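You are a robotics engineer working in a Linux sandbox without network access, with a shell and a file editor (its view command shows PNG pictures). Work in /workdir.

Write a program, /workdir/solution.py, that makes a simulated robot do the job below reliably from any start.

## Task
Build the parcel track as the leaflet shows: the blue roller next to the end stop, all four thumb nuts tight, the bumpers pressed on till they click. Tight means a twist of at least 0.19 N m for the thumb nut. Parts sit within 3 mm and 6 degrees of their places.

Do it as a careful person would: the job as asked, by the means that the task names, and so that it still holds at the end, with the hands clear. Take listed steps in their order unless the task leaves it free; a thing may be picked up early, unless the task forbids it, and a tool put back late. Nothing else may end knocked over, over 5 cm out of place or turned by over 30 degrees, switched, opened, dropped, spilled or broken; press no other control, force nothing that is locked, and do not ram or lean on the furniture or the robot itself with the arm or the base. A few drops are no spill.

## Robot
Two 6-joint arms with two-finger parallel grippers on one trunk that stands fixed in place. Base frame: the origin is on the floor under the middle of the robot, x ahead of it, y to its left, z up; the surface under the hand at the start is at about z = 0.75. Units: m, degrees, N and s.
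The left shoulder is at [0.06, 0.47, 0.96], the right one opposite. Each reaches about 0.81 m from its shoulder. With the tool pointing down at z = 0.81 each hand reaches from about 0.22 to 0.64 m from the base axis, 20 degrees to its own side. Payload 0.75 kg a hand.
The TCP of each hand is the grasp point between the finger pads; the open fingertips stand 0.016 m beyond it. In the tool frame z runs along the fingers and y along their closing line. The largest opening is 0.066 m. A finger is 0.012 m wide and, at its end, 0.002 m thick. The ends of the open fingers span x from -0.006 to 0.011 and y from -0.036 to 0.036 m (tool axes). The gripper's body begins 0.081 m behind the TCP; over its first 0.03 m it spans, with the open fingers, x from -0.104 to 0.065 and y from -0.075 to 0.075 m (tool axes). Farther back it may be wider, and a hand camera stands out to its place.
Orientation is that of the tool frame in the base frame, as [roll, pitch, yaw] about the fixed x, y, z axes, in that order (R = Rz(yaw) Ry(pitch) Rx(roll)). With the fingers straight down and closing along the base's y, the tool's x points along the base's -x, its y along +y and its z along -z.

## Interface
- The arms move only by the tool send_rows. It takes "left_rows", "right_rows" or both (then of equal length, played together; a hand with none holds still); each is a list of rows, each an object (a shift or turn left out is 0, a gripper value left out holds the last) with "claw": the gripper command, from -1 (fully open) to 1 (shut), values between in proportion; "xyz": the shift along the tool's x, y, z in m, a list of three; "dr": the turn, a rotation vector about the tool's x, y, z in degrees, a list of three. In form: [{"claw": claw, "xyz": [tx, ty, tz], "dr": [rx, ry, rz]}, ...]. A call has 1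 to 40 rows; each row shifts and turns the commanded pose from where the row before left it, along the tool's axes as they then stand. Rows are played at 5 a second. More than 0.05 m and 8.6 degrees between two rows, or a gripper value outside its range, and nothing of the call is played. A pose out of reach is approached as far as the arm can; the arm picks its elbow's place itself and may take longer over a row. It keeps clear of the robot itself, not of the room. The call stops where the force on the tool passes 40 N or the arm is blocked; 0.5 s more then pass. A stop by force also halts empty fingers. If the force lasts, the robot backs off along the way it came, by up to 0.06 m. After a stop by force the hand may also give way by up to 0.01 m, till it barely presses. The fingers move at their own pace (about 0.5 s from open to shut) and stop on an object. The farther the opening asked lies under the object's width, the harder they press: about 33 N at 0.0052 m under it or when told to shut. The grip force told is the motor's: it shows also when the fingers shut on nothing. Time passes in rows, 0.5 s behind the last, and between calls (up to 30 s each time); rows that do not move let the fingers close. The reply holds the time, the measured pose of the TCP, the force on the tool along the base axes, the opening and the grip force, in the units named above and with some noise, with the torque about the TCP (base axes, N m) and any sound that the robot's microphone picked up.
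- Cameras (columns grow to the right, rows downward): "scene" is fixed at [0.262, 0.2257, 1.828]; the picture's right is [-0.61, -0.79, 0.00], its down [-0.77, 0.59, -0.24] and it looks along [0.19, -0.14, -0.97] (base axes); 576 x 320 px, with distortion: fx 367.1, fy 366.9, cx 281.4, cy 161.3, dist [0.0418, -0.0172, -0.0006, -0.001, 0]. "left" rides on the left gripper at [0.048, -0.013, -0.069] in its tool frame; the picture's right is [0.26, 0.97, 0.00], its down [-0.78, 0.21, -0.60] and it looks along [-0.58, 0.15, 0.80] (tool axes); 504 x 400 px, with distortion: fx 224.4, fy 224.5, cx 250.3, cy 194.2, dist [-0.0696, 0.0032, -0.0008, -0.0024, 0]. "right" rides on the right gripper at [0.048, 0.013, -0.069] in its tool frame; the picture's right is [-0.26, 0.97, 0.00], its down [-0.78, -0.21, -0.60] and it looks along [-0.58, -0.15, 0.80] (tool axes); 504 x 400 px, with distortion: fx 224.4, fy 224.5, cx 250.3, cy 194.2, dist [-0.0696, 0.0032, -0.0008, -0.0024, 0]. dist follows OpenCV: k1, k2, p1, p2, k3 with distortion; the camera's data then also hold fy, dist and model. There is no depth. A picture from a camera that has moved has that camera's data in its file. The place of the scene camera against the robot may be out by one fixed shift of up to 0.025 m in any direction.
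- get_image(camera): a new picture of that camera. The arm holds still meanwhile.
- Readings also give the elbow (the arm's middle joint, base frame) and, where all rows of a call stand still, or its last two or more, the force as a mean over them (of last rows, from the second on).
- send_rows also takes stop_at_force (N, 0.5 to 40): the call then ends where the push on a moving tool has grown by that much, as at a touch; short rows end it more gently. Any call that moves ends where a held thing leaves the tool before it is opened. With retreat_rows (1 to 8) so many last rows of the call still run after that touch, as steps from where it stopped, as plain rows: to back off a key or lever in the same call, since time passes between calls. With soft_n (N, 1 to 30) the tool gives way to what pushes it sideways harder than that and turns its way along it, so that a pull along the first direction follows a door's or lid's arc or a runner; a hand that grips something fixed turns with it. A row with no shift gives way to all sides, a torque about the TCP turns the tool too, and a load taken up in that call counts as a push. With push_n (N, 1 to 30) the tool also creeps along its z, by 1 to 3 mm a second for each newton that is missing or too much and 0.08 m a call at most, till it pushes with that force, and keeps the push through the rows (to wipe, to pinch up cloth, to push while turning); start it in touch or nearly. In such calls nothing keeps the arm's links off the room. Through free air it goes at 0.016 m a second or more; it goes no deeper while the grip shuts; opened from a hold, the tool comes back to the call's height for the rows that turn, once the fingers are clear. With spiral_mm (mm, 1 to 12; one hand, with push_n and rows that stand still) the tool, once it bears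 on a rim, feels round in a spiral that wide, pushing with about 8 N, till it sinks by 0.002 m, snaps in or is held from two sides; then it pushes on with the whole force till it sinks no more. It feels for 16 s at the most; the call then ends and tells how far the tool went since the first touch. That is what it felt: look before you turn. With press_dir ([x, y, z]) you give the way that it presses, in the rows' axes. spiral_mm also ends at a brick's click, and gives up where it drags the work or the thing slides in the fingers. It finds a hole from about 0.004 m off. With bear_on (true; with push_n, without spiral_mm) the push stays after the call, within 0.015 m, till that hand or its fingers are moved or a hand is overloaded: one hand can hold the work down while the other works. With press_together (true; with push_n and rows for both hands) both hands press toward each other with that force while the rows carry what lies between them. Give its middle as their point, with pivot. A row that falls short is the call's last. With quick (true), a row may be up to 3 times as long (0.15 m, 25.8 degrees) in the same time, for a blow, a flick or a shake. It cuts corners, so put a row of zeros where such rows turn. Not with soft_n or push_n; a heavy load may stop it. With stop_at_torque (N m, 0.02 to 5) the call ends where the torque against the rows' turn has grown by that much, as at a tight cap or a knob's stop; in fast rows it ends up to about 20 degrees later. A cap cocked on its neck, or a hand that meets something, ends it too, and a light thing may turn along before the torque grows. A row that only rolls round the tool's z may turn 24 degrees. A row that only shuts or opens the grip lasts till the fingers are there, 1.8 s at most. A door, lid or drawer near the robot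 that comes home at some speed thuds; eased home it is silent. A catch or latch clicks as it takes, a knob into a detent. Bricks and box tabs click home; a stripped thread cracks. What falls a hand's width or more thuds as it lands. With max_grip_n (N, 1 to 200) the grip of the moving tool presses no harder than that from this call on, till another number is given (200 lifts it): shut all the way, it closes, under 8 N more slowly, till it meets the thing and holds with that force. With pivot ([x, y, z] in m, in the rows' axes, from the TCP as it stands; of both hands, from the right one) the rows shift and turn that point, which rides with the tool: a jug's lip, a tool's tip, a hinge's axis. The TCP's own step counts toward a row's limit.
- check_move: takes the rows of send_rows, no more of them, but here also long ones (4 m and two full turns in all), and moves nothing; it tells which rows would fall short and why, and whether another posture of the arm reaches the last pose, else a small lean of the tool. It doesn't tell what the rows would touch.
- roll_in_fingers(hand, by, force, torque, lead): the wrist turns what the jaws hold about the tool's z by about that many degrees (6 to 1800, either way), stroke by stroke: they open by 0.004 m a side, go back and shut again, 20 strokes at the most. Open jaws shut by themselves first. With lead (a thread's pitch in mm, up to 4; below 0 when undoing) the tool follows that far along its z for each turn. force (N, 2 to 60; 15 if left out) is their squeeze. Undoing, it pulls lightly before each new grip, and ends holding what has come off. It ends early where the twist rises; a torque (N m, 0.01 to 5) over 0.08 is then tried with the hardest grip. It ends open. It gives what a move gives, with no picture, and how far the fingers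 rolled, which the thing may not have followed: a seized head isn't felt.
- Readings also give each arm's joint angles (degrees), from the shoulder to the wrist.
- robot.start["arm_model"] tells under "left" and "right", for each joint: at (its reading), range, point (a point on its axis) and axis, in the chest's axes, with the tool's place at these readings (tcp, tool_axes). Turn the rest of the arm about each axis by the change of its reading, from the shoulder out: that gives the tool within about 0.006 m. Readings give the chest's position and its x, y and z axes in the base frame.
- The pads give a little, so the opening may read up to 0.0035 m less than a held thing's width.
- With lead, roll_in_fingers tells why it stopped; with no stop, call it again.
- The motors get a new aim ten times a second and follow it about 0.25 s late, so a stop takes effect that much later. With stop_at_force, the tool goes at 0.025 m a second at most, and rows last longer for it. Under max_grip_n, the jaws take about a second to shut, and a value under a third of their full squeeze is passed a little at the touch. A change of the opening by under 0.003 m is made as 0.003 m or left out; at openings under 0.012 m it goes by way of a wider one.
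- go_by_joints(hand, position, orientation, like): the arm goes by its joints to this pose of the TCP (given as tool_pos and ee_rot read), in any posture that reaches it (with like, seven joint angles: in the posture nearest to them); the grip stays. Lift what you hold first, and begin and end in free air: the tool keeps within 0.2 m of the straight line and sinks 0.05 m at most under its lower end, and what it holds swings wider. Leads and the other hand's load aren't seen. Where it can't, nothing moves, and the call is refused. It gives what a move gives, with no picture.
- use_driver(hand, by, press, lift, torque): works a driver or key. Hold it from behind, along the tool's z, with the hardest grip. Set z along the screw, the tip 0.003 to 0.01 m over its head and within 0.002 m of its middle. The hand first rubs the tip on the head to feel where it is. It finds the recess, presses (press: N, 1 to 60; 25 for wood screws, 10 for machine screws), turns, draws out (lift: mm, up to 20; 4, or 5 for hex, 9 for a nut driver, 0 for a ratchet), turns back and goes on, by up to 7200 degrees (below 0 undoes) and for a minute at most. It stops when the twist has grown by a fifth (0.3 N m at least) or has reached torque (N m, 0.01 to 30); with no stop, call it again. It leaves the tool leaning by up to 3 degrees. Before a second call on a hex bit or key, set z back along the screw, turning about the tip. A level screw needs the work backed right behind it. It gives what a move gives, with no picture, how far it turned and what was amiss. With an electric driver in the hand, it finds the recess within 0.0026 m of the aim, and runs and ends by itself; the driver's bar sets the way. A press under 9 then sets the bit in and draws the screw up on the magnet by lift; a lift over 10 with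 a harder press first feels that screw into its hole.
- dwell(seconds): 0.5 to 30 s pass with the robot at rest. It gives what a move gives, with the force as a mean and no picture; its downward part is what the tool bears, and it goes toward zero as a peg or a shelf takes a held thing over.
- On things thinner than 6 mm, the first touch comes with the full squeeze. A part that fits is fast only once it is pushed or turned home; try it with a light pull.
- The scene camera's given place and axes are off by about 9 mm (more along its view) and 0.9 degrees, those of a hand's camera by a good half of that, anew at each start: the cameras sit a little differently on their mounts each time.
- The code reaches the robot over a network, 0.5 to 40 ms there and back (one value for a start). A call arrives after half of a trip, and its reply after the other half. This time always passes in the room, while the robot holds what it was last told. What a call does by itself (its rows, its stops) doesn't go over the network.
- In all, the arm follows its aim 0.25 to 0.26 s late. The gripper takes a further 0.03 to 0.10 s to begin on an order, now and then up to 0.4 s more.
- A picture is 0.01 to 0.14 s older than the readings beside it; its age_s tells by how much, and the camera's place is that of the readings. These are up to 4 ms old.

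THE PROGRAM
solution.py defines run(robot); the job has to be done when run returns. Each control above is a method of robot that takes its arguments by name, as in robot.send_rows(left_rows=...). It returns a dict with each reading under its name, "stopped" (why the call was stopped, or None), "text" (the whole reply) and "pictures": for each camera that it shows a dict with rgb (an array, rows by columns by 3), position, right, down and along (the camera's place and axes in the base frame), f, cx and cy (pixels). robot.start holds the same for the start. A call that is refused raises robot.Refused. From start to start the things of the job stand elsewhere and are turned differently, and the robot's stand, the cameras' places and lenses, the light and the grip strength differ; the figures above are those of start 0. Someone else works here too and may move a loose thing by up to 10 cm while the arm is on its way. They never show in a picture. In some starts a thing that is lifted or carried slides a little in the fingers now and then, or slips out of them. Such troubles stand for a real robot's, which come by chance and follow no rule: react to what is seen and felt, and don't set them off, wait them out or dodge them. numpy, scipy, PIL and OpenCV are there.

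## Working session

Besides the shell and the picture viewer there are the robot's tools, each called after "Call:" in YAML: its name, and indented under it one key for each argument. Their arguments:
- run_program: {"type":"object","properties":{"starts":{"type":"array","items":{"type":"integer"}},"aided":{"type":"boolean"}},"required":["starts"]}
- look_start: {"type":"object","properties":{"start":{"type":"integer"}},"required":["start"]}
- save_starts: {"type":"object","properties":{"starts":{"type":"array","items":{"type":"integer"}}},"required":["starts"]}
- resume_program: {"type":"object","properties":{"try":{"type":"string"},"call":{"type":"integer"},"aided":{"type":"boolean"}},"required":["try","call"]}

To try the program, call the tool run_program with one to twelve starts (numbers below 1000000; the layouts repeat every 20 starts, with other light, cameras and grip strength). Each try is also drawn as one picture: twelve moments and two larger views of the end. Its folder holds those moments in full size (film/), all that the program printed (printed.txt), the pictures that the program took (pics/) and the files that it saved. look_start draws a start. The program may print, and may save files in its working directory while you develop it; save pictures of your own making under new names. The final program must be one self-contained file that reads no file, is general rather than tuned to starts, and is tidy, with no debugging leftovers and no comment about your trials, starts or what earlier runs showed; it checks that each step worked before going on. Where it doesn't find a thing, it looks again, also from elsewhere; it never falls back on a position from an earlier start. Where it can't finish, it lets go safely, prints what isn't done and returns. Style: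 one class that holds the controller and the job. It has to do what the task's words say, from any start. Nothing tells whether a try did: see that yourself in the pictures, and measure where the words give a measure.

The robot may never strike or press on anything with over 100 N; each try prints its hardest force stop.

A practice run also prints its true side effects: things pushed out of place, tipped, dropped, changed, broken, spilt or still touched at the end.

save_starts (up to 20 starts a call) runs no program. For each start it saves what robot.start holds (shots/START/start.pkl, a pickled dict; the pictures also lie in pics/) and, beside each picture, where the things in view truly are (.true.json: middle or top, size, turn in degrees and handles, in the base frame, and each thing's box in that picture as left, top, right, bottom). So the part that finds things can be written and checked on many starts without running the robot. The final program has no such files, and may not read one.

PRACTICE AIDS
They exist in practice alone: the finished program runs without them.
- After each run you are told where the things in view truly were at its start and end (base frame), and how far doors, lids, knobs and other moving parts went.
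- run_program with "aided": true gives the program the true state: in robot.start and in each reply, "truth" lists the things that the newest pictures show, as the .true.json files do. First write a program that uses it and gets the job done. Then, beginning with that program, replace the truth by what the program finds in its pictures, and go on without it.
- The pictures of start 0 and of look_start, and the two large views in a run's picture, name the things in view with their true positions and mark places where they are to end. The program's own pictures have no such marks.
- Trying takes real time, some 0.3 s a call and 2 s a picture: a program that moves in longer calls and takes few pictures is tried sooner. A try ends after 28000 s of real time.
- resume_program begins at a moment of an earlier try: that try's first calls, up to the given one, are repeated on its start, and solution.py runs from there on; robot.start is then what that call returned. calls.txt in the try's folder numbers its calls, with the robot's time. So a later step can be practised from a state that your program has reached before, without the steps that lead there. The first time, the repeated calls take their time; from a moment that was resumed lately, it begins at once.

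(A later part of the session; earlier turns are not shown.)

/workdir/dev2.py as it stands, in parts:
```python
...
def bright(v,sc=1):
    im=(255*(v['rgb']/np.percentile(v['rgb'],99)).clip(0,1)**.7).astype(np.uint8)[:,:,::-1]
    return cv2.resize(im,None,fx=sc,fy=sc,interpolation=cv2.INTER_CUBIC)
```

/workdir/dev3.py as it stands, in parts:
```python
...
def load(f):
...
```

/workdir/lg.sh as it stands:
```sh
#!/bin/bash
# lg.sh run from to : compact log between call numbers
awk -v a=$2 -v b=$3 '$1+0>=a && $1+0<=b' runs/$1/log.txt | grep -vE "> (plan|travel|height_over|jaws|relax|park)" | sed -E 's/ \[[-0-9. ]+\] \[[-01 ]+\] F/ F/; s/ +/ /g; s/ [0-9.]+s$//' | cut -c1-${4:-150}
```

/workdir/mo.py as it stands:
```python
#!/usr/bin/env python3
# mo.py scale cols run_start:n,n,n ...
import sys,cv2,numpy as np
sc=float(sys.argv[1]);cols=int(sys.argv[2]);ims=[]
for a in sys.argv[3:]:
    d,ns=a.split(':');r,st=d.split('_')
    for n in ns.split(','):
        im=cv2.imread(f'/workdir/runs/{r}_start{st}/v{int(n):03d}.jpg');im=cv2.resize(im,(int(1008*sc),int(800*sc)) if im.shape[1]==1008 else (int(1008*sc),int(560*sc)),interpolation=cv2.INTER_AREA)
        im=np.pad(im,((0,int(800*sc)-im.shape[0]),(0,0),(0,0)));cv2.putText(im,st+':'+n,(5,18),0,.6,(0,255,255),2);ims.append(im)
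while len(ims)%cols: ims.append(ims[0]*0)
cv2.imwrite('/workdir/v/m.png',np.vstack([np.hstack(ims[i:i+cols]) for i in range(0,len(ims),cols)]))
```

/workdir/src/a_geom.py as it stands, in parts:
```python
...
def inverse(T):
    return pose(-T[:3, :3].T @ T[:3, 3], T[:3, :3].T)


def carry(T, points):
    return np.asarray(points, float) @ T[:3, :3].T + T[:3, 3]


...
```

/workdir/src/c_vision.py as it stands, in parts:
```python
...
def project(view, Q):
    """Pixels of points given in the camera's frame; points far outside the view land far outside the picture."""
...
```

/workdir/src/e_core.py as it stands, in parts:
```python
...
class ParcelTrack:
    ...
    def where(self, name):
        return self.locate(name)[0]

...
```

View /workdir/v/m.png

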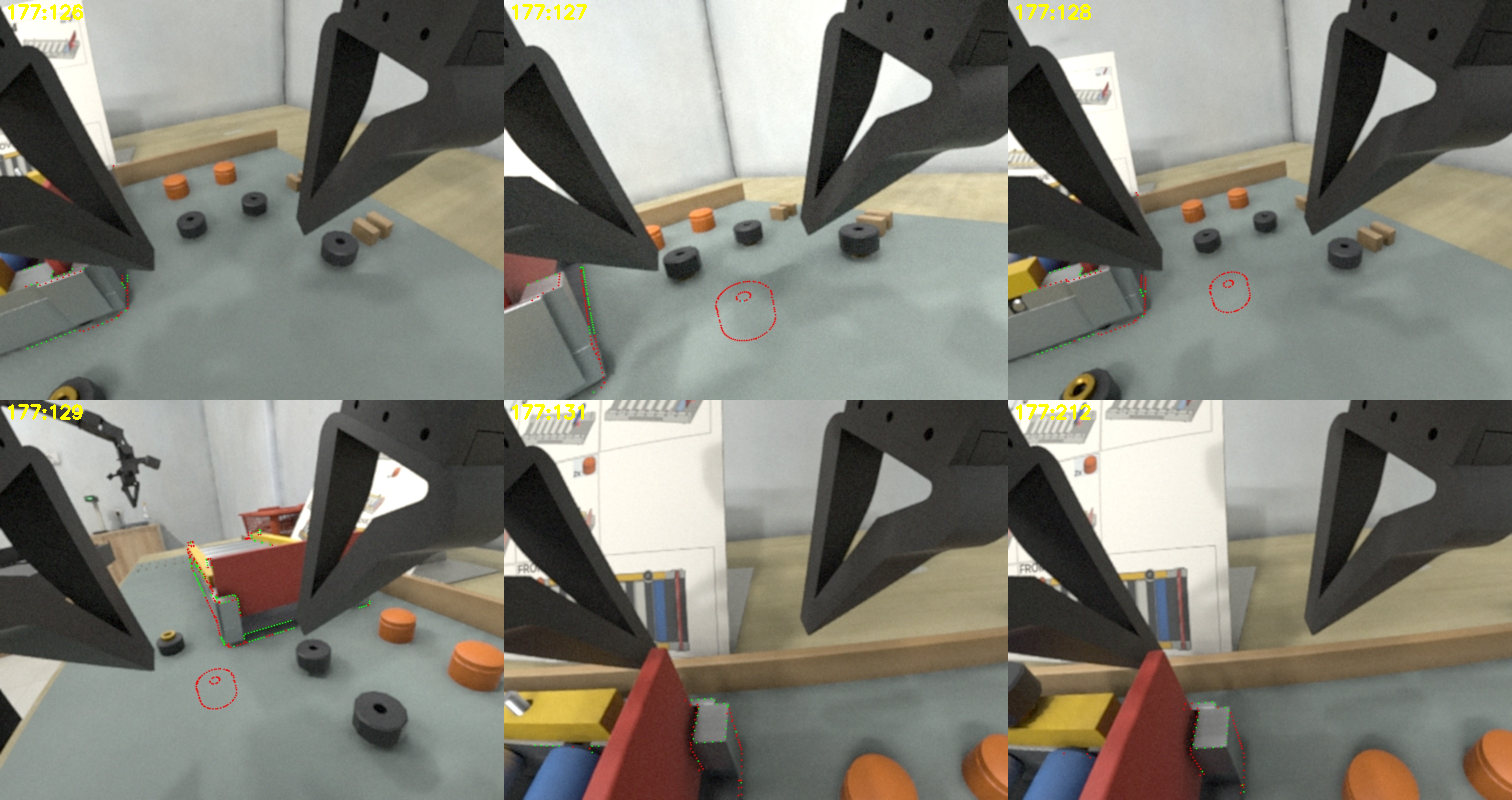

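```bash
cd /workdir; ls runs/037_start177/film; ./lg.sh 037_start177 227 321 120 | grep -E "^[0-9]+ [0-9]+ (v[0-9]+ [lr] (stop|guide)|> (pick|hand_over|line_up|release|confirm)|STEP)" | head -70; grep -n "v015" runs/037_start177/log.txt | head -20
```

```text
00_0s.png
01_49s.png
02_109s.png
03_208s.png
04_339s.png
05_534s.png
06_748s.png
07_925s.png
08_1149s.png
09_1449s.png
10_1583s.png
11_1664s.png
227 487 STEP 8 stop [ 0. -0.182 0.005] 0
227 487 > pick right stop 1
229 493 v090 r stop 1 ok 0.50 49 [0.2 1.7 0.6|0.4 -0.0 -1.1] far 2.0
229 493 v090 r stop 1 ok 0.58 51 [0.7 0.1 0.4|0.0 -0.1 -0.0] far 0.4
233 501 > line_up right stop 1 0.026
236 513 v091 l stop 1 ok 0.86 120 [-0.1 1.0 -1.3|-0.6 0.1 0.3] far 1.3
237 513 v092 r stop 1 ok 0.66 61 [0.0 -0.1 0.0|-0.0 0.3 -0.5] far 1.0
240 516 v093 l stop 1 ok 0.90 130 [-0.0 -0.1 -2.6|-0.2 -0.1 0.0] far 2.3
241 516 v094 r stop 1 ok 0.60 61 [-0.1 -0.1 0.1|0.0 -0.0 -0.0] far 0.5
246 522 v095 l stop 1 ok 0.86 118 [0.3 -0.3 -0.4|-0.1 -0.7 -0.0] far 0.6
247 522 v096 r stop 1 ok 0.66 65 [-0.1 0.0 0.0|0.0 0.0 0.0] far 0.3
250 525 v097 l stop 1 ok 0.83 115 [0.1 -0.3 -0.6|-0.1 -0.4 0.0] far 0.6
251 525 v098 r stop 1 ok 0.63 61 [-0.1 0.0 0.1|-0.0 0.0 0.0] far 0.4
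254 529 v099 l stop 1 ok 0.90 120 [0.2 0.1 -0.2|0.1 0.0 0.0] far 0.3
255 529 v100 r stop 1 ok 0.57 54 [-0.1 -0.0 0.0|0.0 0.0 0.0] far 0.2
257 531 v101 l stop 1 ok 0.87 99 [0.2 0.5 0.1|0.2 0.3 0.0] far 0.9
258 531 v102 r stop 1 ok 0.57 54 [0.0 0.0 0.3|0.0 -0.1 0.0] far 0.7
258 531 > release right stop 1 frame
261 536 > confirm right stop 1
262 536 v103 l stop 1 ok 0.93 112 [0.4 -0.0 -0.1|-0.3 0.2 0.1] far 0.7
263 543 STEP 9 guide [0.076 0. 0.007] 0
264 550 > pick left guide 2
266 556 v104 l guide 2 ok 0.90 161 [-2.4 0.0 0.6|-0.1 -0.0 0.1] far 3.1
271 564 > line_up left guide 2 0.0095
274 576 v105 r guide 2 ok 0.69 94 [-0.1 -2.7 0.1|0.4 -0.3 0.2] far 1.4
275 576 v106 l guide 2 ok 0.72 75 [0.2 -0.4 0.5|-0.6 -0.2 -0.6] far 1.2
279 580 v107 r guide 2 ok 0.88 191 [-0.0 0.2 -0.3|-0.0 -0.2 0.1] far 0.6
280 580 v108 l guide 2 ok 0.71 74 [-0.0 0.0 0.1|0.1 -0.0 -0.0] far 0.6
283 584 v109 r guide 2 ok 0.91 199 [-0.2 -0.1 -0.0|0.6 -0.1 0.0] far 0.5
284 584 v110 l guide 2 ok 0.72 75 [-0.0 0.0 0.1|0.1 -0.0 -0.0] far 0.4
287 587 v111 r guide 2 ok 0.93 197 [-0.0 -0.2 -0.3|0.2 -0.0 0.0] far 0.4
288 587 v112 l guide 2 ok 0.66 69 [0.1 -0.1 0.1|-0.1 -0.0 -0.0] far 0.5
291 591 v113 r guide 2 ok 0.73 152 [0.3 -0.4 0.4|0.3 -0.0 0.1] far 0.6
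292 591 v114 l guide 2 ok 0.55 59 [-0.1 -0.1 -0.0|-0.1 -0.0 0.0] far 0.9
292 591 > release left guide 2 frame
295 596 > confirm left guide 2
296 596 v115 r guide 2 ok 0.85 187 [0.3 -0.1 0.9|-0.1 -1.3 -0.1] far 2.2
297 603 STEP 10 guide [-0.076 0. 0.007] 0
297 603 > pick left guide 1
299 608 v116 l guide 1 ok 0.84 197 [-0.7 -0.4 0.5|0.0 -0.0 0.1] far 1.0
303 614 > line_up left guide 1 0.0195
306 625 v117 r guide 1 ok 0.83 134 [-0.3 -1.9 0.7|-0.3 -0.5 -0.4] far 1.2
307 625 v118 l guide 1 ok 0.57 90 [0.2 0.2 0.0|0.2 0.1 0.1] far 0.7
309 627 v119 r guide 1 ok 0.73 147 [-0.2 -1.5 -0.2|0.0 -0.2 -0.0] far 1.4
310 627 v120 l guide 1 ok 0.63 88 [0.1 0.1 0.0|0.0 0.1 0.0] far 0.4
312 630 v121 r guide 1 ok 0.63 135 [-0.1 -0.7 0.2|-0.1 -0.1 -0.0] far 0.7
313 630 v122 l guide 1 ok 0.65 86 [0.0 0.1 0.0|0.1 0.1 -0.0] far 0.4
315 633 v123 r guide 1 ok 0.60 125 [-0.1 -0.7 0.5|-0.1 -0.1 -0.0] far 0.8
316 633 v124 l guide 1 ok 0.64 79 [-0.0 -0.1 0.0|-0.0 0.0 -0.0] far 0.5
316 633 > release left guide 1 frame
319 638 > confirm left guide 1
320 638 v125 r guide 1 ok 0.82 211 [-0.5 0.4 0.1|-0.2 -0.8 -0.1] far 1.5
321 645 STEP 11 nut [ 0.076 -0.115 0.023] 0
57:34 72   v015 s stop 1 ok 0.65 44 [1.4 -1.9 -0.3|0.2 0.0 1.0] far 0.6   0.1s
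58:34 72   v015 s guide 1 ok 0.86 109 [-0.1 1.9 -1.6|-0.1 -0.2 0.5] far 0.6   0.1s
59:34 72   v015 s guide 2 ok 0.89 116 [1.3 -0.1 -1.5|-0.0 -0.2 0.2] far 0.5   0.1s
60:34 72   v015 s blue 1 ok 0.73 58 [-0.3 0.9 -0.2|-0.1 0.0 0.8] far 0.3   0.1s
61:34 72   v015 s bumper 1 ok 1.00 35 [0.9 0.1 -0.2|0.0 -0.0 0.0] far 0.2   0.1s
62:34 72   v015 s bumper 2 ok 1.00 29 [1.2 0.2 -0.2|0.0 -0.0 0.0] far 0.3   0.1s
63:34 72   v015 s nut 1 ok 0.94 31 [-1.2 0.1 0.0|-0.0 0.0 -0.0] far 0.2   0.1s
64:34 72   v015 s nut 2 ok 0.89 32 [-1.2 -0.9 0.2|-0.0 0.0 -0.0] far 0.3   0.1s
65:34 72   v015 s nut 3 ok 0.80 33 [0.9 -0.6 0.1|-0.0 0.0 0.0] far 0.2   0.1s
66:34 72   v015 s nut 4 ok 0.87 35 [0.5 1.2 -0.2|0.0 -0.0 0.0] far 0.3   0.1s
```

```bash
cd /workdir; ./mo.py 0.37 4 037_177:90,92,105,115,117,121,123,125; python3 - <<'E'
import cv2,numpy as np
m=cv2.imread('v/m.png')
a=[cv2.imread('runs/037_start177/film/'+f) for f in ('05_534s.png','06_748s.png')]
print(a[0].shape)
a=np.hstack([cv2.resize(x,(m.shape[1]//2,int(x.shape[0]*m.shape[1]//2/x.shape[1]))) for x in a])
cv2.imwrite('v/m.png',np.vstack([m[:,:a.shape[1]],a]))
E
```

```text
(400, 640, 3)
```

View /workdir/v/m.png

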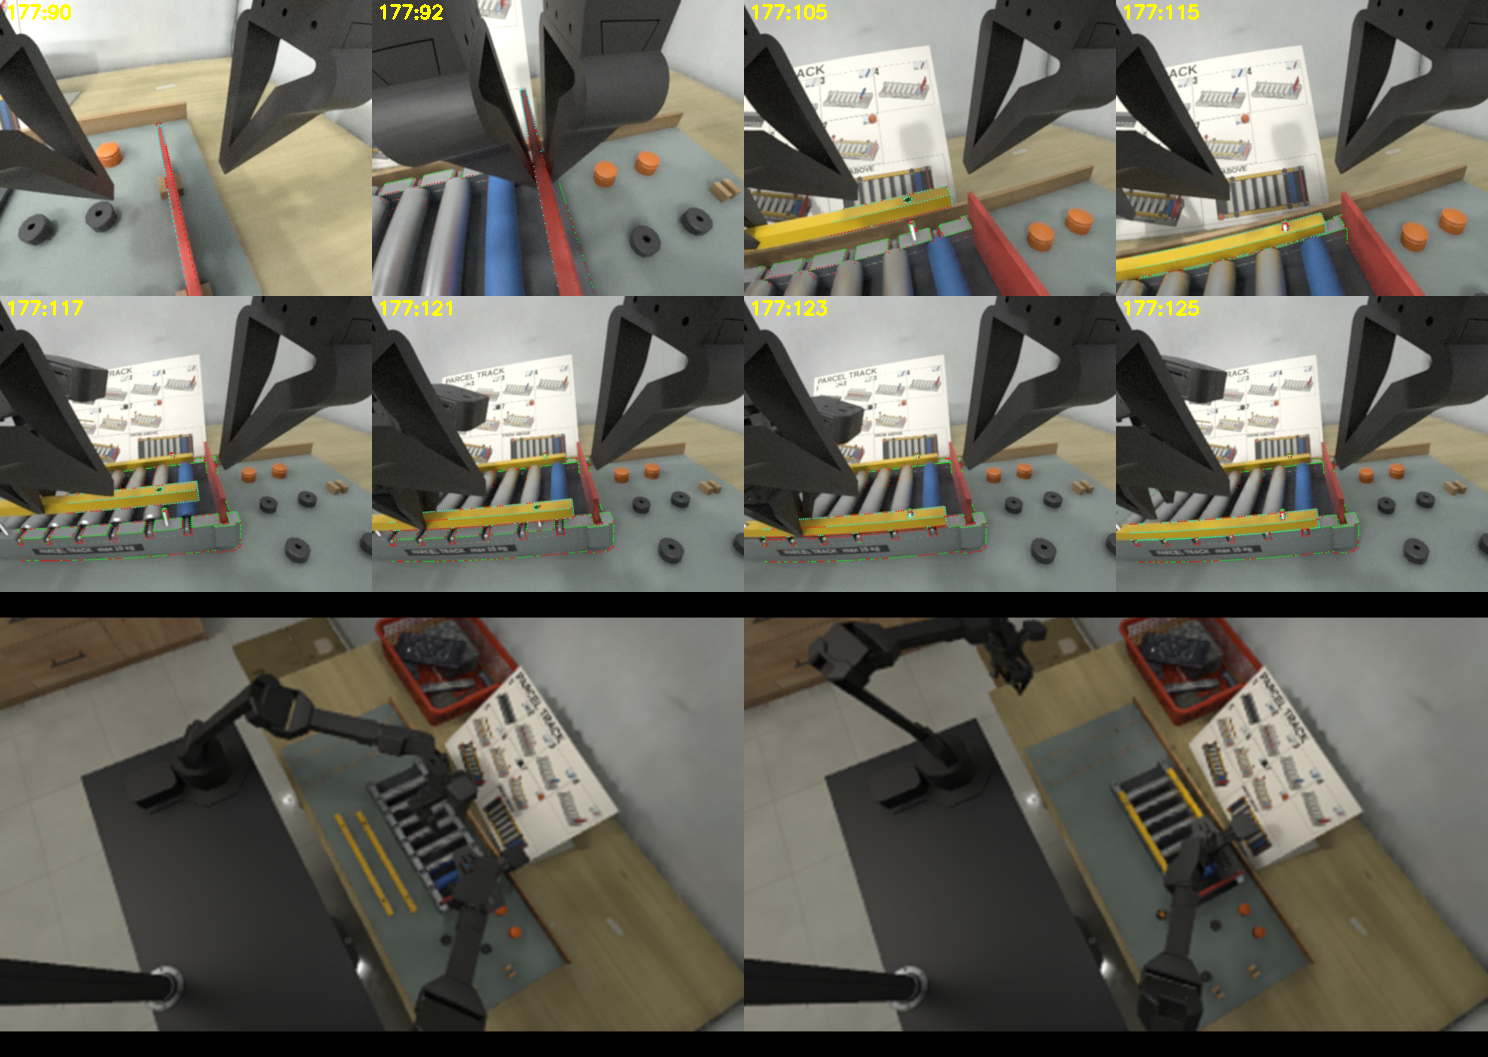

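```bash
cd /workdir; ./lg.sh 037_start162 370 395 200 | head -70; echo; ./lg.sh 025_start117 278 300 200 | head -50
```

```text
370 796 drive r 17 [-0.5 1.2 -0.7|0.2 -0.3 -0.0] F [1.6, 0.0, 3.3]
371 796 v117 r frame ok 0.65 95 [0.7 -0.1 0.4|-0.1 -0.2 0.1] far 0.7
371 796 v117 r guide 2 NO 0.00 0 [-0.0 -0.0 0.0|-0.0 0.0 -0.0] far 0.0
371 796 > face right 0.16
372 804 drive r 23 [1.0 -1.4 0.1|0.0 0.0 -0.1] F [2.4, 6.2, -3.4]
372 804 face right dist 160 [ 0.73 0. -0.69] [ 63. 36. 87. -36. 48. 89.]
373 804 v118 r frame ok 0.62 198 [2.3 -1.0 1.8|0.0 -0.3 -0.1] far 1.8
373 804 v118 r guide 2 ok 0.64 196 [35.6 0.5 -0.7|-0.2 -0.6 -0.1] far 5.0 SHIFTED
373 804 v118 r guide 2 ok 1.00 217 [0.6 -0.1 -0.9|0.1 -0.4 0.1] far 1.9
374 812 drive r 22 [-0.3 -0.1 0.7|-0.0 0.1 -0.3] F [-7.5, -6.8, 1.5]
375 812 v119 r frame ok 0.61 125 [-0.5 0.6 -0.4|0.0 0.0 0.0] far 0.6
375 812 v119 r guide 2 ok 0.98 162 [0.3 0.5 0.7|0.1 0.3 -0.1] far 2.2
375 812 > grip right guide 2
376 814 drive r 2 [0.2 0.2 1.7|0.0 -0.1 -0.1] F [-0.7, -0.2, 2.7]
377 816 drive r 5 [-0.2 1.0 1.2|0.1 -0.0 0.3] F [-1.8, -0.3, 1.4]
378 816 drive r 1 [-0.3 0.3 -0.9|-0.1 0.1 0.1] F [-3.6, -5.0, 2.1]
379 818 op 0.0142 30.9 F [0.3, 0.9, 5.3] [-0.24, 0.16, 0.09] at [ 0.4479 -0.0031 0.7767]
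380 820 drive r 4 [-0.1 -0.1 -3.1|-0.3 0.2 0.1] F [2.7, 3.1, -6.8]
380 820 > thread right guide 2 0.0195
380 820 > line_up right guide 2 0.0195
381 820 TEXT send_rows ['stopped in row 12 (right hand): the held thing left the tool; the commanded pose is now the measured one'] stopped in row 12 (right hand): the held thing left the tool; the co
381 823 BELIEVE right [-10.1 3.8 -16. 0.7 17.7 -6.1]
381 823 FAIL 10 guide the right arm was stopped: stopped in row 12 (right hand): the held thing left the tool; the commanded pose is now the measured one ['fit_long', 'thread', 'line_up', 'travel', 'd
382 824 op 0.0661 0.2 F [-0.4, 0.1, 0.0] [-0.02, 0.05, -0.01] at [0.2978 0.5604 0.9508]
383 825 op 0.0661 0.1 F [-0.2, -0.4, 0.3] [0.02, 0.04, -0.01] at [0.2979 0.5605 0.9509]
384 826 op 0.0 24.1 F [3.7, 3.1, -3.0] [-0.09, 0.0, 0.01] at [ 0.5289 -0.0639 0.8776]
385 827 op 0.0101 0.1 F [10.1, 7.4, -2.0] [-0.16, 0.08, 0.07] at [ 0.5297 -0.063 0.8788]
386 830 BELIEVE right [ 0. -1. -0.3 0.3 -0.1 0.1]
386 830 drive r 6 [1.2 2.2 15.5|1.2 -1.1 -0.2] F [2.1, 1.1, -2.8]
387 836 BELIEVE right [-0.3 -0.1 0. 0.1 -0.3 -0.4]
387 836 drive r 28 [0.6 -1.7 0.5|-0.1 -0.5 0.0] F [6.3, -1.5, 0.7]
388 837 BELIEVE right [ 0.4 0.7 -0.3 -0. 0.5 0.3]
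388 837 > survey
389 837 v120 s frame ok 0.47 255 [0.4 0.6 1.4|0.0 -0.0 -0.0] far 1.7
389 837 > spot
389 837 v120 s guide 2 ok 0.83 111 [3.2 -1.4 -0.2|-0.0 -0.1 1.0] far 0.8
389 837 v120 s bumper 1 ok 1.00 28 [-0.0 -0.1 -0.0|-0.0 0.0 -0.0] far 0.0
389 837 v120 s bumper 2 ok 1.00 27 [1.1 -0.1 -0.0|-0.0 -0.0 0.0] far 0.2
389 837 v120 s nut 1 ok 0.81 26 [0.5 0.0 -0.0|-0.0 -0.0 0.0] far 0.1
389 837 v120 s nut 2 ok 0.82 27 [0.3 -0.3 -0.0|-0.0 -0.0 0.0] far 0.1
389 837 v120 s nut 3 ok 0.81 25 [-1.0 0.5 -0.1|0.0 -0.0 -0.0] far 0.3
389 837 v120 s nut 4 ok 0.83 24 [1.0 -0.3 -0.0|0.0 0.0 0.0] far 0.2
389 837 STEP 10 guide [-0.076 0. 0.007] 1
389 837 > fit_long guide 2
389 837 > fetch guide 2
389 837 plan 4.0 grasp [-46. 0. 13.] tool z [ 0. 0.34 -0.94] q [ 34. 53. 52. 19. 63. -59.]
389 837 plan 5.3 grasp [-50. 0. 12.] tool z [-0. -0.64 -0.77] q [-34. 59. 46. -42. 56. 66.]
389 837 FAIL 10 guide neither hand can bring guide 2 to its place ['fit_long', 'fetch']
390 844 op 0.0661 0.1 F [0.6, -0.5, 0.0] [0.02, -0.01, -0.01] at [0.2979 0.5608 0.9512]
391 845 op 0.0661 0.0 F [0.1, -0.1, -0.6] [0.01, 0.02, 0.01] at [0.2979 0.5609 0.9512]
392 846 op 0.0101 0.1 F [-0.6, 0.3, -1.1] [-0.02, -0.03, -0.03] at [ 0.2996 -0.56 0.9504]
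393 847 op 0.02 0.1 F [1.0, -0.2, -0.8] [-0.04, 0.06, -0.01] at [ 0.2998 -0.5601 0.9505]
393 847 > survey
394 847 v121 s frame ok 0.47 257 [0.2 0.2 0.3|-0.0 -0.0 -0.0] far 0.9
394 847 > spot
394 847 v121 s guide 2 ok 0.82 113 [2.9 -1.3 -0.2|-0.0 -0.1 1.0] far 0.8
394 847 v121 s bumper 1 ok 1.00 28 [-0.3 -0.2 -0.0|-0.0 0.0 -0.0] far 0.1
394 847 v121 s bumper 2 ok 0.96 26 [-0.2 -0.6 -0.0|-0.0 -0.0 -0.0] far 0.1
394 847 v121 s nut 1 ok 0.81 26 [0.5 0.2 -0.0|-0.0 -0.0 0.0] far 0.1
394 847 v121 s nut 2 ok 0.85 29 [0.2 -0.1 -0.0|-0.0 -0.0 0.0] far 0.0
394 847 v121 s nut 3 ok 0.81 25 [-1.1 0.5 -0.1|0.0 -0.0 -0.0] far 0.3
394 847 v121 s nut 4 ok 0.83 24 [0.8 0.0 -0.0|-0.0 -0.0 0.0] far 0.2
394 847 STEP 10 guide [-0.076 0. 0.007] 2
394 847 > fit_long guide 2
394 847 > fetch guide 2
394 847 plan 4.0 grasp [-46. 0. 13.] tool z [ 0. 0.34 -0.94] q [ 34. 53. 52. 19. 63. -59.]
394 847 plan 5.3 grasp [-50. 0. 12.] tool z [-0. -0.64 -0.77] q [-34. 59. 46. -42. 56. 66.]
394 847 FAIL 10 guide neither hand can bring guide 2 to its place ['fit_long', 'fetch']
395 853 op 0.0661 0.0 F [0.1, -0.2, 1.2] [-0.02, 0.03, -0.02] at [0.2977 0.561 0.9513]

278 536 v106 l frame ok 0.61 151 [0.0 -0.1 -0.0|-0.0 -0.0 -0.0] far 0.4
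278 536 v106 l stop 1 ok 0.97 116 [0.2 0.7 0.5|0.5 0.1 0.1] far 1.2 [-0.2 3.6 0. ]
278 536 > sits stop 1
278 536 sits True [-0.2 0.1 0.3 0.2 0.1 0.1]
279 544 drive l 28 [-0.9 0.4 1.2|0.2 -0.2 -0.0] F [5.2, 1.7, 1.3]
279 544 DONE stop 1 {'centre': [0.511, -0.122, 0.809], 'yaw': -90.0, 'tilt': 0, 'foot_top_z': [0.778, 0.84]}
279 544 CHECKPOINT 08
279 544 STEP 9 guide [0.076 0. 0.007] 0
279 544 > fit_long guide 1
279 544 > fetch guide 1
279 544 plan 5.1 grasp [-30. 0. 12.] tool z [ 0. -0.64 -0.77] q [-41. 36. 107. -73. 28. 112.]
279 544 plan 3.6 grasp [-46. 0. 13.] tool z [ 0. -0.34 -0.94] q [-45. 34. 100. -24. 32. 63.]
279 544 plan 7.2 grasp [-65. 6. 6.] tool z [ 0.64 0.35 -0.69] q [ 45. 56. 56. -30. 26. -37.]
279 544 plan 3.3 grasp [-46. 0. 13.] tool z [-0. 0.34 -0.94] q [ 52. 46. 75. 17. 44. -55.]
279 544 plan 3.7 grasp [-50. 0. 12.] tool z [ 0. -0.64 -0.77] q [-25. 57. 50. -40. 60. 80.]
280 550 drive r 25 [0.9 0.4 1.1|0.0 -0.5 0.2] F [5.7, -3.0, 0.0]
280 550 > pick left guide 1
280 550 > seize left guide 1
281 557 drive l 29 [0.3 0.5 0.1|-0.0 -0.1 -0.1] F [-0.7, 0.3, 2.6]
282 557 v107 l frame ok 0.56 136 [0.3 -1.5 0.2|-0.1 -0.2 -0.1] far 1.3
282 557 v107 l guide 1 ok 0.87 151 [-1.5 0.2 0.2|-0.1 -0.0 0.0] far 2.1 [-0.3 2.8 0. ]
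282 557 > grip left guide 1
283 559 drive l 2 [0.7 -0.2 0.3|-0.0 -0.0 0.0] F [-0.6, 2.0, 2.0]
284 560 drive l 5 [0.2 -0.1 0.5|-0.0 0.0 -0.1] F [-3.0, 3.6, 3.5]
285 562 op 0.0143 29.0 F [-2.0, 3.2, 3.9] [0.02, 0.13, -0.13] at [0.3719 0.0826 0.7778]
286 563 drive l 4 [-0.5 -0.8 -0.8|0.1 0.1 -0.1] F [4.2, -4.1, -5.9]
286 563 > thread left guide 1 0.0095
286 563 > line_up left guide 1 0.0095
287 563 TEXT send_rows ['stopped in row 8 (left hand): the held thing left the tool; the commanded pose is now the measured one'] stopped in row 8 (left hand): the held thing left the tool; the comman
287 566 BELIEVE left [ 1. -4.1 -4.9 13.7 5.9 -16.1]
287 566 FAIL 9 guide the left arm was stopped: stopped in row 8 (left hand): the held thing left the tool; the commanded pose is now the measured one ['fit_long', 'thread', 'line_up', 'travel', 'drive
288 567 op 0.0182 0.1 F [-1.5, 0.2, 0.2] [0.03, 0.06, -0.02] at [ 0.2994 -0.5594 0.9505]
289 568 op 0.028 0.1 F [-1.1, 0.3, 0.3] [0.06, 0.04, 0.0] at [ 0.2994 -0.5594 0.9505]
290 569 op 0.0 22.7 F [1.1, -1.1, -3.2] [0.03, -0.02, -0.06] at [0.3868 0.0751 0.8727]
291 570 op 0.0101 0.0 F [2.4, -2.5, -3.9] [0.0, 0.1, -0.1] at [0.3877 0.0751 0.8745]
292 573 BELIEVE left [ 0. -0.9 -0. -0.6 -0.3 0.4]
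292 573 drive l 6 [2.1 -1.9 11.6|-1.3 -1.2 0.3] F [0.9, -0.5, -5.5]
293 579 BELIEVE left [ 0.2 0.3 -0.3 -0.3 -0.2 0.5]
293 579 drive l 26 [2.6 0.8 0.3|-0.2 -0.4 -0.2] F [5.3, 2.2, -0.2]
294 580 BELIEVE left [-0.3 0.3 -0. 0.2 0.1 -0.3]
294 580 > survey
295 580 v108 s frame ok 0.57 392 [-0.5 0.3 0.7|-0.1 -0.1 -0.0] far 1.0
295 580 > spot
295 580 v108 s guide 1 ok 0.95 145 [2.1 0.3 -0.2|0.0 -0.1 0.6] far 0.6 [-0. 1.9 0. ]
295 580 v108 s guide 2 ok 0.95 146 [0.1 0.9 -0.1|0.0 -0.1 -2.0] far 0.6 [-0.4 2.4 0. ]
295 580 v108 s bumper 1 ok 1.00 31 [-0.8 0.2 -0.1|0.0 -0.0 -0.0] far 0.2 [ 1.2 4.1 -0. ]
295 580 v108 s bumper 2 ok 1.00 30 [-1.0 -0.5 -0.1|0.0 -0.0 -0.0] far 0.3 [ 0.9 3.9 -0. ]
295 580 v108 s nut 1 ok 1.00 36 [-0.3 0.2 -0.0|0.0 -0.0 -0.0] far 0.1 [ 1.3 1.9 -0. ]
295 580 v108 s nut 2 ok 0.94 34 [-0.5 1.4 -0.1|0.0 -0.0 0.0] far 0.3 [ 1.1 2.9 -0. ]
295 580 v108 s nut 3 ok 0.90 38 [0.2 -0.6 -0.0|-0.0 -0.0 0.0] far 0.1 [ 1.8 3. -0. ]
```

```bash
cd /workdir; for d in runs/025_* runs/034_* runs/037_*; do grep -E "SHIFTED" $d/log.txt | grep " ok " | sed -E "s/ +/ /g; s/ [0-9.]+s$//" | awk -v d=$(basename $d) '{print d, $0}' | cut -c1-120; done | sed 's/_start/_/' | awk '{ $3=""; print}' | head -90
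```

```text
025_100 83  v032 r steel 6 ok 0.66 117 [-1.2 -1.1 -3.5|-0.0 2.7 -1.6] far 1.1 SHIFTED [ 1.2 1.4 -0.1]
025_100 282  v103 r guide 1 ok 0.87 171 [0.8 0.0 -0.3|0.7 -1.6 0.2] far 1.7 SHIFTED [ 1.2 0.6 -0. ]
025_100 826  v242 l bumper 1 ok 0.87 89 [0.1 -0.2 -0.0|1.6 0.1 -0.0] far 1.0 SHIFTED [0.2 1.2 0.6]
025_109 241  v095 r blue 1 ok 0.74 155 [0.4 -1.0 0.9|0.6 -0.0 -0.2] far 0.3 SHIFTED [ 2.3 -0.7 -0.3]
025_111 252  v087 l steel 5 ok 0.67 44 [1.0 0.2 -1.6|0.0 -1.3 -0.3] far 0.6 SHIFTED [ 4.5 1.5 -1.7]
025_111 342  v114 r blue 1 ok 0.75 169 [1.3 -0.4 0.6|1.0 -0.1 0.4] far 1.1 SHIFTED [2.4 0.2 0.2]
025_111 734  v216 l nut 4 ok 0.67 88 [0.3 0.0 -0.0|0.3 1.3 0.0] far 0.3 SHIFTED [ 2.9 0.1 -0.1]
025_133 383  v137 r nut 2 ok 0.65 86 [-3.4 -2.5 -0.9|-0.1 0.6 0.0] far 1.0 SHIFTED [-0.7 2. -1.2]
025_75 399  v128 r nut 1 ok 0.54 72 [-1.8 -1.4 0.5|7.2 -10.0 -0.1] far 1.6 SHIFTED [-4.8 -2.7 0.7]
025_78 246  v087 l blue 1 ok 0.67 101 [1.3 5.9 2.4|0.0 -0.1 0.1] far 1.9 SHIFTED [ 5.5 7.9 -0.2]
025_83 171  v061 r steel 1 ok 0.72 139 [-0.6 -0.2 2.2|-1.5 0.1 -0.6] far 1.6 SHIFTED [ 2.3 1.9 -0.2]
025_83 793  v241 s frame ok 0.58 182 [3.8 -2.2 -0.4|-0.0 0.1 0.6] far 0.8 SHIFTED
025_83 927  v272 l bumper 2 ok 0.93 94 [-2.4 -0.3 1.3|0.0 -0.2 0.0] far 1.1 SHIFTED [ 0.6 -2.1 0.1]
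034_141 66  v028 l steel 6 ok 0.65 143 [-0.2 -4.9 -0.6|-0.1 0.0 -0.3] far 1.0 SHIFTED
034_141 612  v189 l nut 1 ok 0.56 67 [-0.8 0.7 0.5|-0.3 -1.3 -0.0] far 1.0 SHIFTED
034_141 801  v252 r nut 4 ok 0.52 42 [3.6 6.6 -0.0|0.1 -0.1 -0.6] far 1.2 SHIFTED
034_142 373  v122 r guide 1 ok 0.59 242 [-28.9 -0.3 -0.4|-0.0 -0.7 0.8] far 5.1 SHIFTED
034_144 259  v090 r steel 1 ok 0.67 105 [-7.9 0.4 3.7|0.1 0.6 0.3] far 1.7 SHIFTED
034_145 60  v026 r steel 6 ok 0.75 117 [2.0 1.1 -1.1|-0.0 -0.3 -0.2] far 0.7 SHIFTED
034_145 638  v199 r nut 3 ok 0.88 84 [1.2 22.2 0.3|-0.0 0.0 0.0] far 3.5 SHIFTED
034_146 89  v036 l steel 4 ok 0.79 109 [-1.4 -3.6 -1.2|-0.2 -0.0 0.4] far 1.8 SHIFTED
034_146 153  v059 r steel 2 ok 0.65 105 [2.0 -0.9 -6.2|-0.1 0.4 -0.3] far 1.5 SHIFTED
034_146 198  v075 r steel 1 ok 0.56 73 [2.3 3.0 -3.2|0.0 -1.7 -1.3] far 1.4 SHIFTED
034_146 242  v089 r stop 1 ok 0.70 75 [0.9 5.5 -0.0|0.3 -0.1 -0.6] far 1.2 SHIFTED
034_148 242  v084 r blue 1 ok 0.72 158 [0.6 -0.9 -0.5|0.8 -0.1 0.3] far 1.1 SHIFTED
034_153 190  v070 r steel 2 ok 0.78 64 [-0.1 -1.4 -2.7|0.0 -3.4 -0.9] far 1.3 SHIFTED
034_153 241  v084 r steel 1 ok 0.69 102 [-1.4 0.9 -2.2|0.0 1.0 1.1] far 1.1 SHIFTED
034_155 171  v068 r steel 2 ok 0.58 41 [0.7 -1.5 -0.6|-0.0 -0.2 -0.5] far 0.6 SHIFTED
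034_155 290  v105 l stop 1 ok 0.95 125 [-0.1 -0.9 -0.7|-1.6 -0.5 0.6] far 1.9 SHIFTED
034_155 375  v132 r nut 2 ok 0.68 100 [-2.8 -2.0 -0.6|0.4 -0.4 0.0] far 0.9 SHIFTED
034_155 398  v135 r nut 2 ok 0.59 85 [-2.2 -1.3 0.0|-0.2 -0.6 -0.0] far 1.3 SHIFTED
034_155 432  v142 r nut 4 ok 0.64 91 [-3.0 -2.2 -0.1|0.2 -0.1 -0.0] far 0.9 SHIFTED
034_155 828  v247 r nut 2 ok 0.54 58 [-0.6 -1.2 -0.9|3.1 -1.7 0.0] far 1.3 SHIFTED
034_157 248  v093 l stop 1 ok 0.86 120 [-5.9 -1.4 -12.2|-3.8 1.1 -0.9] far 3.9 SHIFTED
037_143 36  v016 l steel 6 ok 0.58 83 [2.5 -4.2 -0.4|-0.0 -0.0 -0.1] far 0.8 SHIFTED
037_149 236  v086 l blue 1 ok 0.56 75 [-0.4 0.3 -1.6|0.0 -1.1 -0.0] far 0.5 SHIFTED
037_151 878  v263 l nut 1 ok 0.58 67 [-2.6 0.7 1.0|-1.0 -3.0 0.0] far 1.3 SHIFTED
037_152 44  v018 l steel 6 ok 0.58 103 [0.4 -0.1 -0.1|-0.3 -0.0 0.1] far 0.4 SHIFTED
037_152 226  v080 l blue 1 ok 0.65 126 [-1.0 0.2 -1.0|-2.9 0.1 2.2] far 0.7 SHIFTED
037_154 201  v076 r blue 1 ok 0.64 144 [-0.7 1.2 -1.2|0.8 -0.0 -0.8] far 1.8 SHIFTED
037_156 182  v067 l steel 1 ok 0.71 102 [-4.1 -4.2 0.4|0.0 -0.0 -0.5] far 0.9 SHIFTED
037_158 88  v036 l steel 4 ok 0.77 111 [1.0 -1.2 -1.4|-0.2 -0.0 0.3] far 1.9 SHIFTED
037_162 373  v118 r guide 2 ok 0.64 196 [35.6 0.5 -0.7|-0.2 -0.6 -0.1] far 5.0 SHIFTED
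037_173 942  v290 l nut 2 ok 0.61 76 [-1.2 -0.3 -3.0|0.2 -0.3 -0.0] far 0.8 SHIFTED
037_173 956  v292 l nut 2 ok 0.66 80 [0.1 0.1 -2.7|-0.3 0.7 0.0] far 0.8 SHIFTED
037_175 440  v164 r guide 2 ok 0.87 250 [-2.7 -0.2 2.3|-1.7 -2.2 -1.4] far 2.4 SHIFTED
037_175 514  v189 r nut 4 ok 0.59 70 [-3.0 -2.0 0.7|3.2 -4.5 -0.0] far 2.2 SHIFTED
037_175 525  v190 r nut 4 ok 0.50 58 [-1.1 -0.3 -0.1|0.2 -1.2 -0.0] far 0.7 SHIFTED
037_177 224  v088 l blue 1 ok 0.66 113 [-0.1 8.9 4.7|0.0 -1.1 1.6] far 2.9 SHIFTED
```

```bash
cd /workdir; ./lg.sh 037_start156 494 520 150 | head -60; echo; ./lg.sh 037_start175 500 530 150 | head -60; tail -5 runs/037_start162/printed.txt | cut -c1-600
```

```text
494 954 v160 r frame ok 0.48 34 [0.7 -0.3 -1.0|-0.1 -0.1 -0.1] far 0.6
494 954 v160 r nut 4 ok 0.73 96 [-0.4 -0.1 0.3|0.1 -0.1 -0.0] far 1.1
494 954 NUT None 1845 at [ 0.6366 -0.0583 0.8279]
495 958 drive r 9 [0.0 -1.4 0.8|0.3 0.2 -0.4] F [-10.1, -12.0, 1.0]
495 958 tw 0.11 turned 1915 [0.33, 0.02, 0.11] [-10.1, -12.0, 1.0] 0.0246
496 962 drive r 9 [-0.2 -0.8 1.4|0.1 0.0 -0.2] F [-13.6, -6.8, 2.0]
497 962 v161 r frame ok 0.45 36 [0.3 -0.3 -0.7|-0.1 -0.1 0.0] far 0.4
497 962 v161 r nut 4 ok 0.66 86 [-0.2 -0.1 0.2|0.1 -0.1 -0.0] far 0.6
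497 962 NUT None 1915 at [ 0.6367 -0.0584 0.8277]
498 965 drive r 9 [-0.4 -0.8 0.7|0.1 0.2 -0.6] F [-15.3, -13.4, 3.9]
498 965 tw 0.12 turned 1985 [0.23, 0.15, 0.12] [-15.3, -13.4, 3.9] 0.0244
499 969 drive r 9 [0.3 -0.3 -1.0|-0.1 0.2 0.3] F [-14.6, -6.9, 2.8]
500 969 v162 r frame ok 0.48 34 [0.3 -0.4 -0.4|-0.1 -0.2 0.0] far 0.4
500 969 v162 r nut 4 ok 0.76 101 [-0.2 0.3 -0.1|0.2 -0.1 0.0] far 1.1
500 969 NUT None 1985 at [ 0.6365 -0.0584 0.8274]
501 972 drive r 9 [-0.2 -1.1 -0.8|0.3 -0.1 -0.6] F [-9.4, -11.4, 0.1]
501 972 tw 0.16 turned 2056 [0.36, 0.03, 0.16] [-9.4, -11.4, 0.1] 0.0246
502 976 drive r 9 [-1.6 1.6 0.8|0.0 -0.2 0.4] F [-13.5, -7.3, 1.1]
503 976 v163 r frame ok 0.50 42 [0.3 -0.3 -0.4|-0.0 -0.0 -0.0] far 0.3
503 976 v163 r nut 4 ok 0.74 86 [-0.5 0.0 0.1|0.1 -0.1 -0.0] far 1.3
503 976 NUT None 2056 at [ 0.6363 -0.0585 0.8272]
504 977 drive r 1 [-4.9 -0.7 -11.2|-0.4 1.3 0.1] F [6.4, 3.4, 0.6]
505 979 drive r 3 [1.4 1.9 11.8|0.6 -0.7 0.1] F [11.1, 6.1, -2.9]
506 979 TEXT send_rows ['stopped in row 11 (right hand): the held thing left the tool; the commanded pose is now the measured one'] stopped in row 11 
506 982 BELIEVE right [ 11.9 -5.9 16.3 -64.6 -19.7 95.4]
506 982 drive r 7 [4.3 5.2 14.3|0.6 -1.4 0.3] F [-3.2, -3.8, 1.4]
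506 982 FAIL 11 nut nut 4 is not between the fingers ['fit_nut', 'screw']
507 983 op 0.026 0.0 F [-1.3, -0.4, -1.5] [0.05, -0.1, 0.02] at [0.2988 0.5598 0.9527]
508 984 op 0.0361 0.1 F [-0.4, -0.3, -0.3] [0.13, -0.11, -0.02] at [0.299 0.5598 0.9528]
509 985 op 0.0 26.2 F [2.2, 2.3, -4.2] [0.12, -0.04, 0.07] at [ 0.6384 -0.054 0.8569]
510 986 op 0.0099 0.0 F [10.7, 10.2, -3.2] [-0.12, 0.1, -0.09] at [ 0.6391 -0.0517 0.8634]
511 988 BELIEVE right [ 0. -1.3 -0.3 -0.4 -0.1 0.1]
511 988 drive r 6 [3.2 1.3 23.7|1.1 -1.9 0.1] F [0.1, -0.2, -3.6]
512 996 BELIEVE right [-0.1 0.1 0.5 -0.1 -0.3 -0.1]
512 996 drive r 31 [-2.5 0.1 -3.7|-0.0 0.4 0.2] F [5.6, -2.5, -0.2]
513 996 BELIEVE right [ 0.1 0.6 -1.1 0. -0. 0.3]
513 996 > survey
514 996 v164 s frame ok 0.44 191 [0.4 0.5 1.0|0.1 -0.1 0.1] far 1.6
514 996 > spot
514 996 v164 s bumper 1 ok 1.00 31 [0.3 1.7 -0.2|0.0 -0.0 0.0] far 0.4
514 996 v164 s bumper 2 ok 0.97 28 [0.9 0.8 -0.1|0.0 -0.0 0.0] far 0.3
514 996 v164 s nut 1 ok 0.73 27 [0.0 0.0 0.0|0.0 0.0 0.0] far 0.0
514 996 v164 s nut 2 ok 0.83 29 [0.1 -0.4 0.0|-0.0 0.0 -0.0] far 0.1
514 996 v164 s nut 3 ok 0.86 31 [-0.7 0.7 0.0|0.0 -0.0 -0.0] far 0.2
514 996 STEP 11 nut [ 0.076 -0.115 0.023] 1
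514 996 > fit_nut nut 4
514 996 > spanner nut 4
514 996 spanner right lean 45.0 [-0.0046 0. 0.0113] 2.710235890551594 [-290. -360.] [-312.5 -357.5]
514 996 > seize right nut 4
515 1005 drive r 29 [1.6 2.5 2.9|0.3 -0.4 -0.0] F [-12.0, -7.6, 0.3]
516 1005 v165 r frame ok 0.52 54 [-0.1 1.0 1.5|0.2 0.0 -0.0] far 0.7
516 1005 v165 r nut 4 ok 0.84 97 [0.6 -1.4 -0.8|0.0 0.1 0.1] far 3.1
516 1005 NUT None 2105 at [ 0.6367 -0.0586 0.8271]
516 1005 > grip right nut 4
517 1007 drive r 3 [1.5 0.3 4.6|0.4 -0.5 -0.1] F [2.9, 1.2, 3.1]
518 1008 drive r 1 [-0.9 -0.7 -2.6|-0.4 0.4 0.3] F [-11.0, -6.7, 2.2]
519 1009 drive r 1 [0.8 0.5 4.9|0.1 -0.2 -0.1] F [12.3, 6.7, -3.8]
520 1010 drive r 1 [1.0 0.5 4.3|0.1 -0.4 -0.2] F [-1.2, -0.4, 3.5]

501 883 drive r 39 [0.9 1.3 4.9|0.4 -0.5 0.2] F [1.0, 1.1, 2.8]
502 883 v187 r frame ok 0.47 56 [0.9 0.9 1.6|0.1 -0.3 0.1] far 1.0
502 883 v187 r nut 4 ok 0.48 55 [0.2 -0.2 -1.0|-0.0 0.0 0.0] far 1.1
503 885 drive r 3 [0.1 1.4 3.9|0.5 -0.1 0.2] F [-11.4, -5.2, 3.1]
504 886 drive r 1 [-0.1 -0.1 0.2|0.3 0.1 -0.2] F [3.8, 1.2, 1.6]
505 886 v188 r frame ok 0.58 81 [0.0 -0.2 -0.5|-0.0 0.0 -0.0] far 0.6
505 886 v188 r nut 4 ok 0.57 62 [0.1 -0.1 -0.1|0.1 0.1 0.0] far 0.6
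506 888 drive r 1 [-0.1 -0.4 0.7|-0.0 0.0 -0.2] F [-2.6, -0.9, 1.6]
507 890 drive r 4 [0.9 0.5 3.6|0.1 -0.2 0.1] F [-15.1, -8.9, 4.4]
507 890 height_over 6.7
508 891 drive r 2 [1.8 0.4 5.5|0.4 -0.5 -0.3] F [2.8, -1.3, 5.9]
508 891 height_over 6.7
509 892 drive r 3 [1.9 0.3 7.5|0.3 -0.6 -0.0] F [-13.0, -6.7, 8.7]
509 892 height_over 6.7
510 894 drive r 4 [3.6 -0.6 7.5|0.3 -0.5 -0.0] F [-9.7, -10.9, 3.8]
510 894 > comes_up right
511 895 drive r 2 [-3.2 0.9 -2.3|-0.6 0.4 0.1] F [-0.2, -1.6, -4.4]
512 897 drive r 2 [-0.2 -0.0 -1.4|-0.2 0.2 0.0] F [1.3, 0.7, -5.3]
513 898 drive r 4 [3.1 -0.9 3.5|0.3 -0.3 -0.6] F [-9.6, -4.8, 1.2]
514 898 v189 r frame ok 0.50 84 [0.2 0.8 1.3|0.0 -0.2 0.1] far 0.9
514 898 v189 r nut 4 ok 0.59 70 [-3.0 -2.0 0.7|3.2 -4.5 -0.0] far 2.2 SHIFTED
515 901 drive r 5 [0.3 1.5 2.7|0.3 -0.1 -0.2] F [-14.4, -9.6, 1.0]
516 902 drive r 1 [0.4 1.9 6.4|0.3 -0.5 0.2] F [14.0, 8.6, -3.9]
517 903 drive r 2 [0.8 -0.1 1.7|0.1 -0.3 -0.3] F [-6.0, -2.7, 1.1]
518 905 drive r 5 [1.6 -1.0 2.0|0.4 -0.2 -0.5] F [6.4, 3.6, 2.5]
518 905 height_over 5.2
518 905 FAIL 11 nut the right arm cannot reach there ['fit_nut', 'start_nut', 'swing', 'reach']
519 906 op 0.0263 0.0 F [1.4, -0.8, 0.0] [-0.03, -0.01, -0.02] at [0.2989 0.5594 0.9511]
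520 907 op 0.0363 0.0 F [0.4, -0.8, 0.0] [-0.02, 0.15, -0.04] at [0.2989 0.5594 0.9512]
521 908 op 0.0241 33.2 F [11.0, 5.9, -2.6] [-0.2, 0.04, 0.0] at [ 0.6843 -0.0569 0.8428]
521 908 > comes_up right
522 909 drive r 2 [1.4 1.6 10.7|0.9 -0.6 -0.1] F [14.0, 7.4, -4.3]
523 911 drive r 6 [1.5 0.1 6.4|0.2 -0.6 -0.3] F [0.8, -0.2, -4.7]
523 911 > set_down right nut 4
524 917 drive r 21 [-0.8 -0.7 -0.9|-0.1 -0.1 -0.1] F [-0.9, -3.3, 2.9]
525 917 v190 r frame ok 0.73 112 [1.2 -0.4 1.0|-0.3 -0.2 0.1] far 1.0
525 917 v190 r nut 4 ok 0.50 58 [-1.1 -0.3 -0.1|0.2 -1.2 -0.0] far 0.7 SHIFTED
526 918 drive r 1 [0.3 0.4 -0.2|0.1 -0.1 -0.0] F [-4.8, -11.2, 1.6]
527 921 drive r 8 [0.8 -1.1 0.7|-0.1 -0.1 -0.2] F [-4.3, -10.0, 4.1]
527 921 > release right nut 4
528 922 op 0.0241 33.2 F [-0.4, -1.3, -1.6] [0.06, -0.01, 0.05] at [0.4171 0.1001 0.7771]
529 923 op 0.0363 0.1 F [0.1, 0.5, -0.7] [-0.02, 0.02, -0.03] at [0.4171 0.1002 0.7775]
530 925 drive r 6 [0.5 2.0 3.2|0.5 -0.2 -0.2] F [6.1, 13.6, -5.5]
RuntimeError: neither hand can bring guide 2 to its place
```

```bash
cd /workdir; cp -r src src_bak11; python3 - <<'E'
import cv2,numpy as np
from dev3 import *
s,v=load('runs/037_start162/v121.pkl')
im=bright(v,6)
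c=project(v,carry(inverse(s.where('scene camera')),s.where('frame')[:3,3]))*6
x,y=c.astype(int)
cv2.imwrite('v/m.png',im[max(0,y-480):y+480,x-500:x+450])
E
cat ed.py; cat e16.py e17.py e18.py | head -90; cat e12.py
```

```text
def sub(f,a,b):
    f='/workdir/'+f;s=open(f).read();assert s.count(a)==1,(f,a,s.count(a));open(f,'w').write(s.replace(a,b))
def repl(f,start,end,new):
    f='/workdir/'+f;s=open(f).read();assert s.count(start)==1,(start,s.count(start));i=s.index(start);j=s.index(end,i+1) if end else len(s);open(f,'w').write(s[:i]+new+s[j:])
def experiment(s):
    s.prepare();s.todo=s.steps();s.checkpoint('00');print({k:len(s.parts(k)) for k in KINDS},[np.round(s.err(n)[:2]).tolist() for n in s.parts('stop','nut')])
    for name,seq in zip(s.parts('nut'),((0,43),(0,90),(0,90,180))):
        for a,b in zip(seq,seq[1:]):
            s.inspect(name)
            _,hand,G,U,V=s.tipping('right',name,a,b)
            s.pick(hand,name,G,U);s.set_down(hand,name,spots=[V])
    s.checkpoint('01');s.survey();s.seek('nut')
    print([(n,np.round(s.axis(n),1).tolist(),s.tru(n)) for n in s.parts('nut')])
    for name in s.parts('nut'):
        try: s.stand_up(name)
        except RuntimeError as e: s.log('FAIL',e);print(e);s.let_go()
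    s.survey();print([t['tilt'] for t in s.truth if t['name']=='thumb nut'])
def experiment(s):
    s.survey();s.seek('nut')
    for name in s.parts('nut'):
        try: s.stand_up(name)
        except RuntimeError as e: s.log('FAIL',e);print(e);s.let_go()
    s.survey();print([t['tilt'] for t in s.truth if t['name']=='thumb nut'])
def experiment(s):
    # the stop is let fall just over its slot once, to try the look into the seat
    lower=s.lower
    def once(hand,name,*a):
        s.lower=lower;s.jaws(hand,.016);return lower(hand,name,*a)
    s.lower=once
    s.checkpoint=lambda t:0
    for kind,seat in s.todo[s.k:][:2]: s.accomplish(kind,seat)
    print('done')
def experiment(s):
    if not hasattr(s,'todo'): s.prepare();s.todo=s.steps();s.checkpoint('00')
    for kind,seat in s.todo[getattr(s,'k',0):]: s.accomplish(kind,seat)
    for h in HANDS: s.park(h)
    s.picture('scene');print('all done')
```

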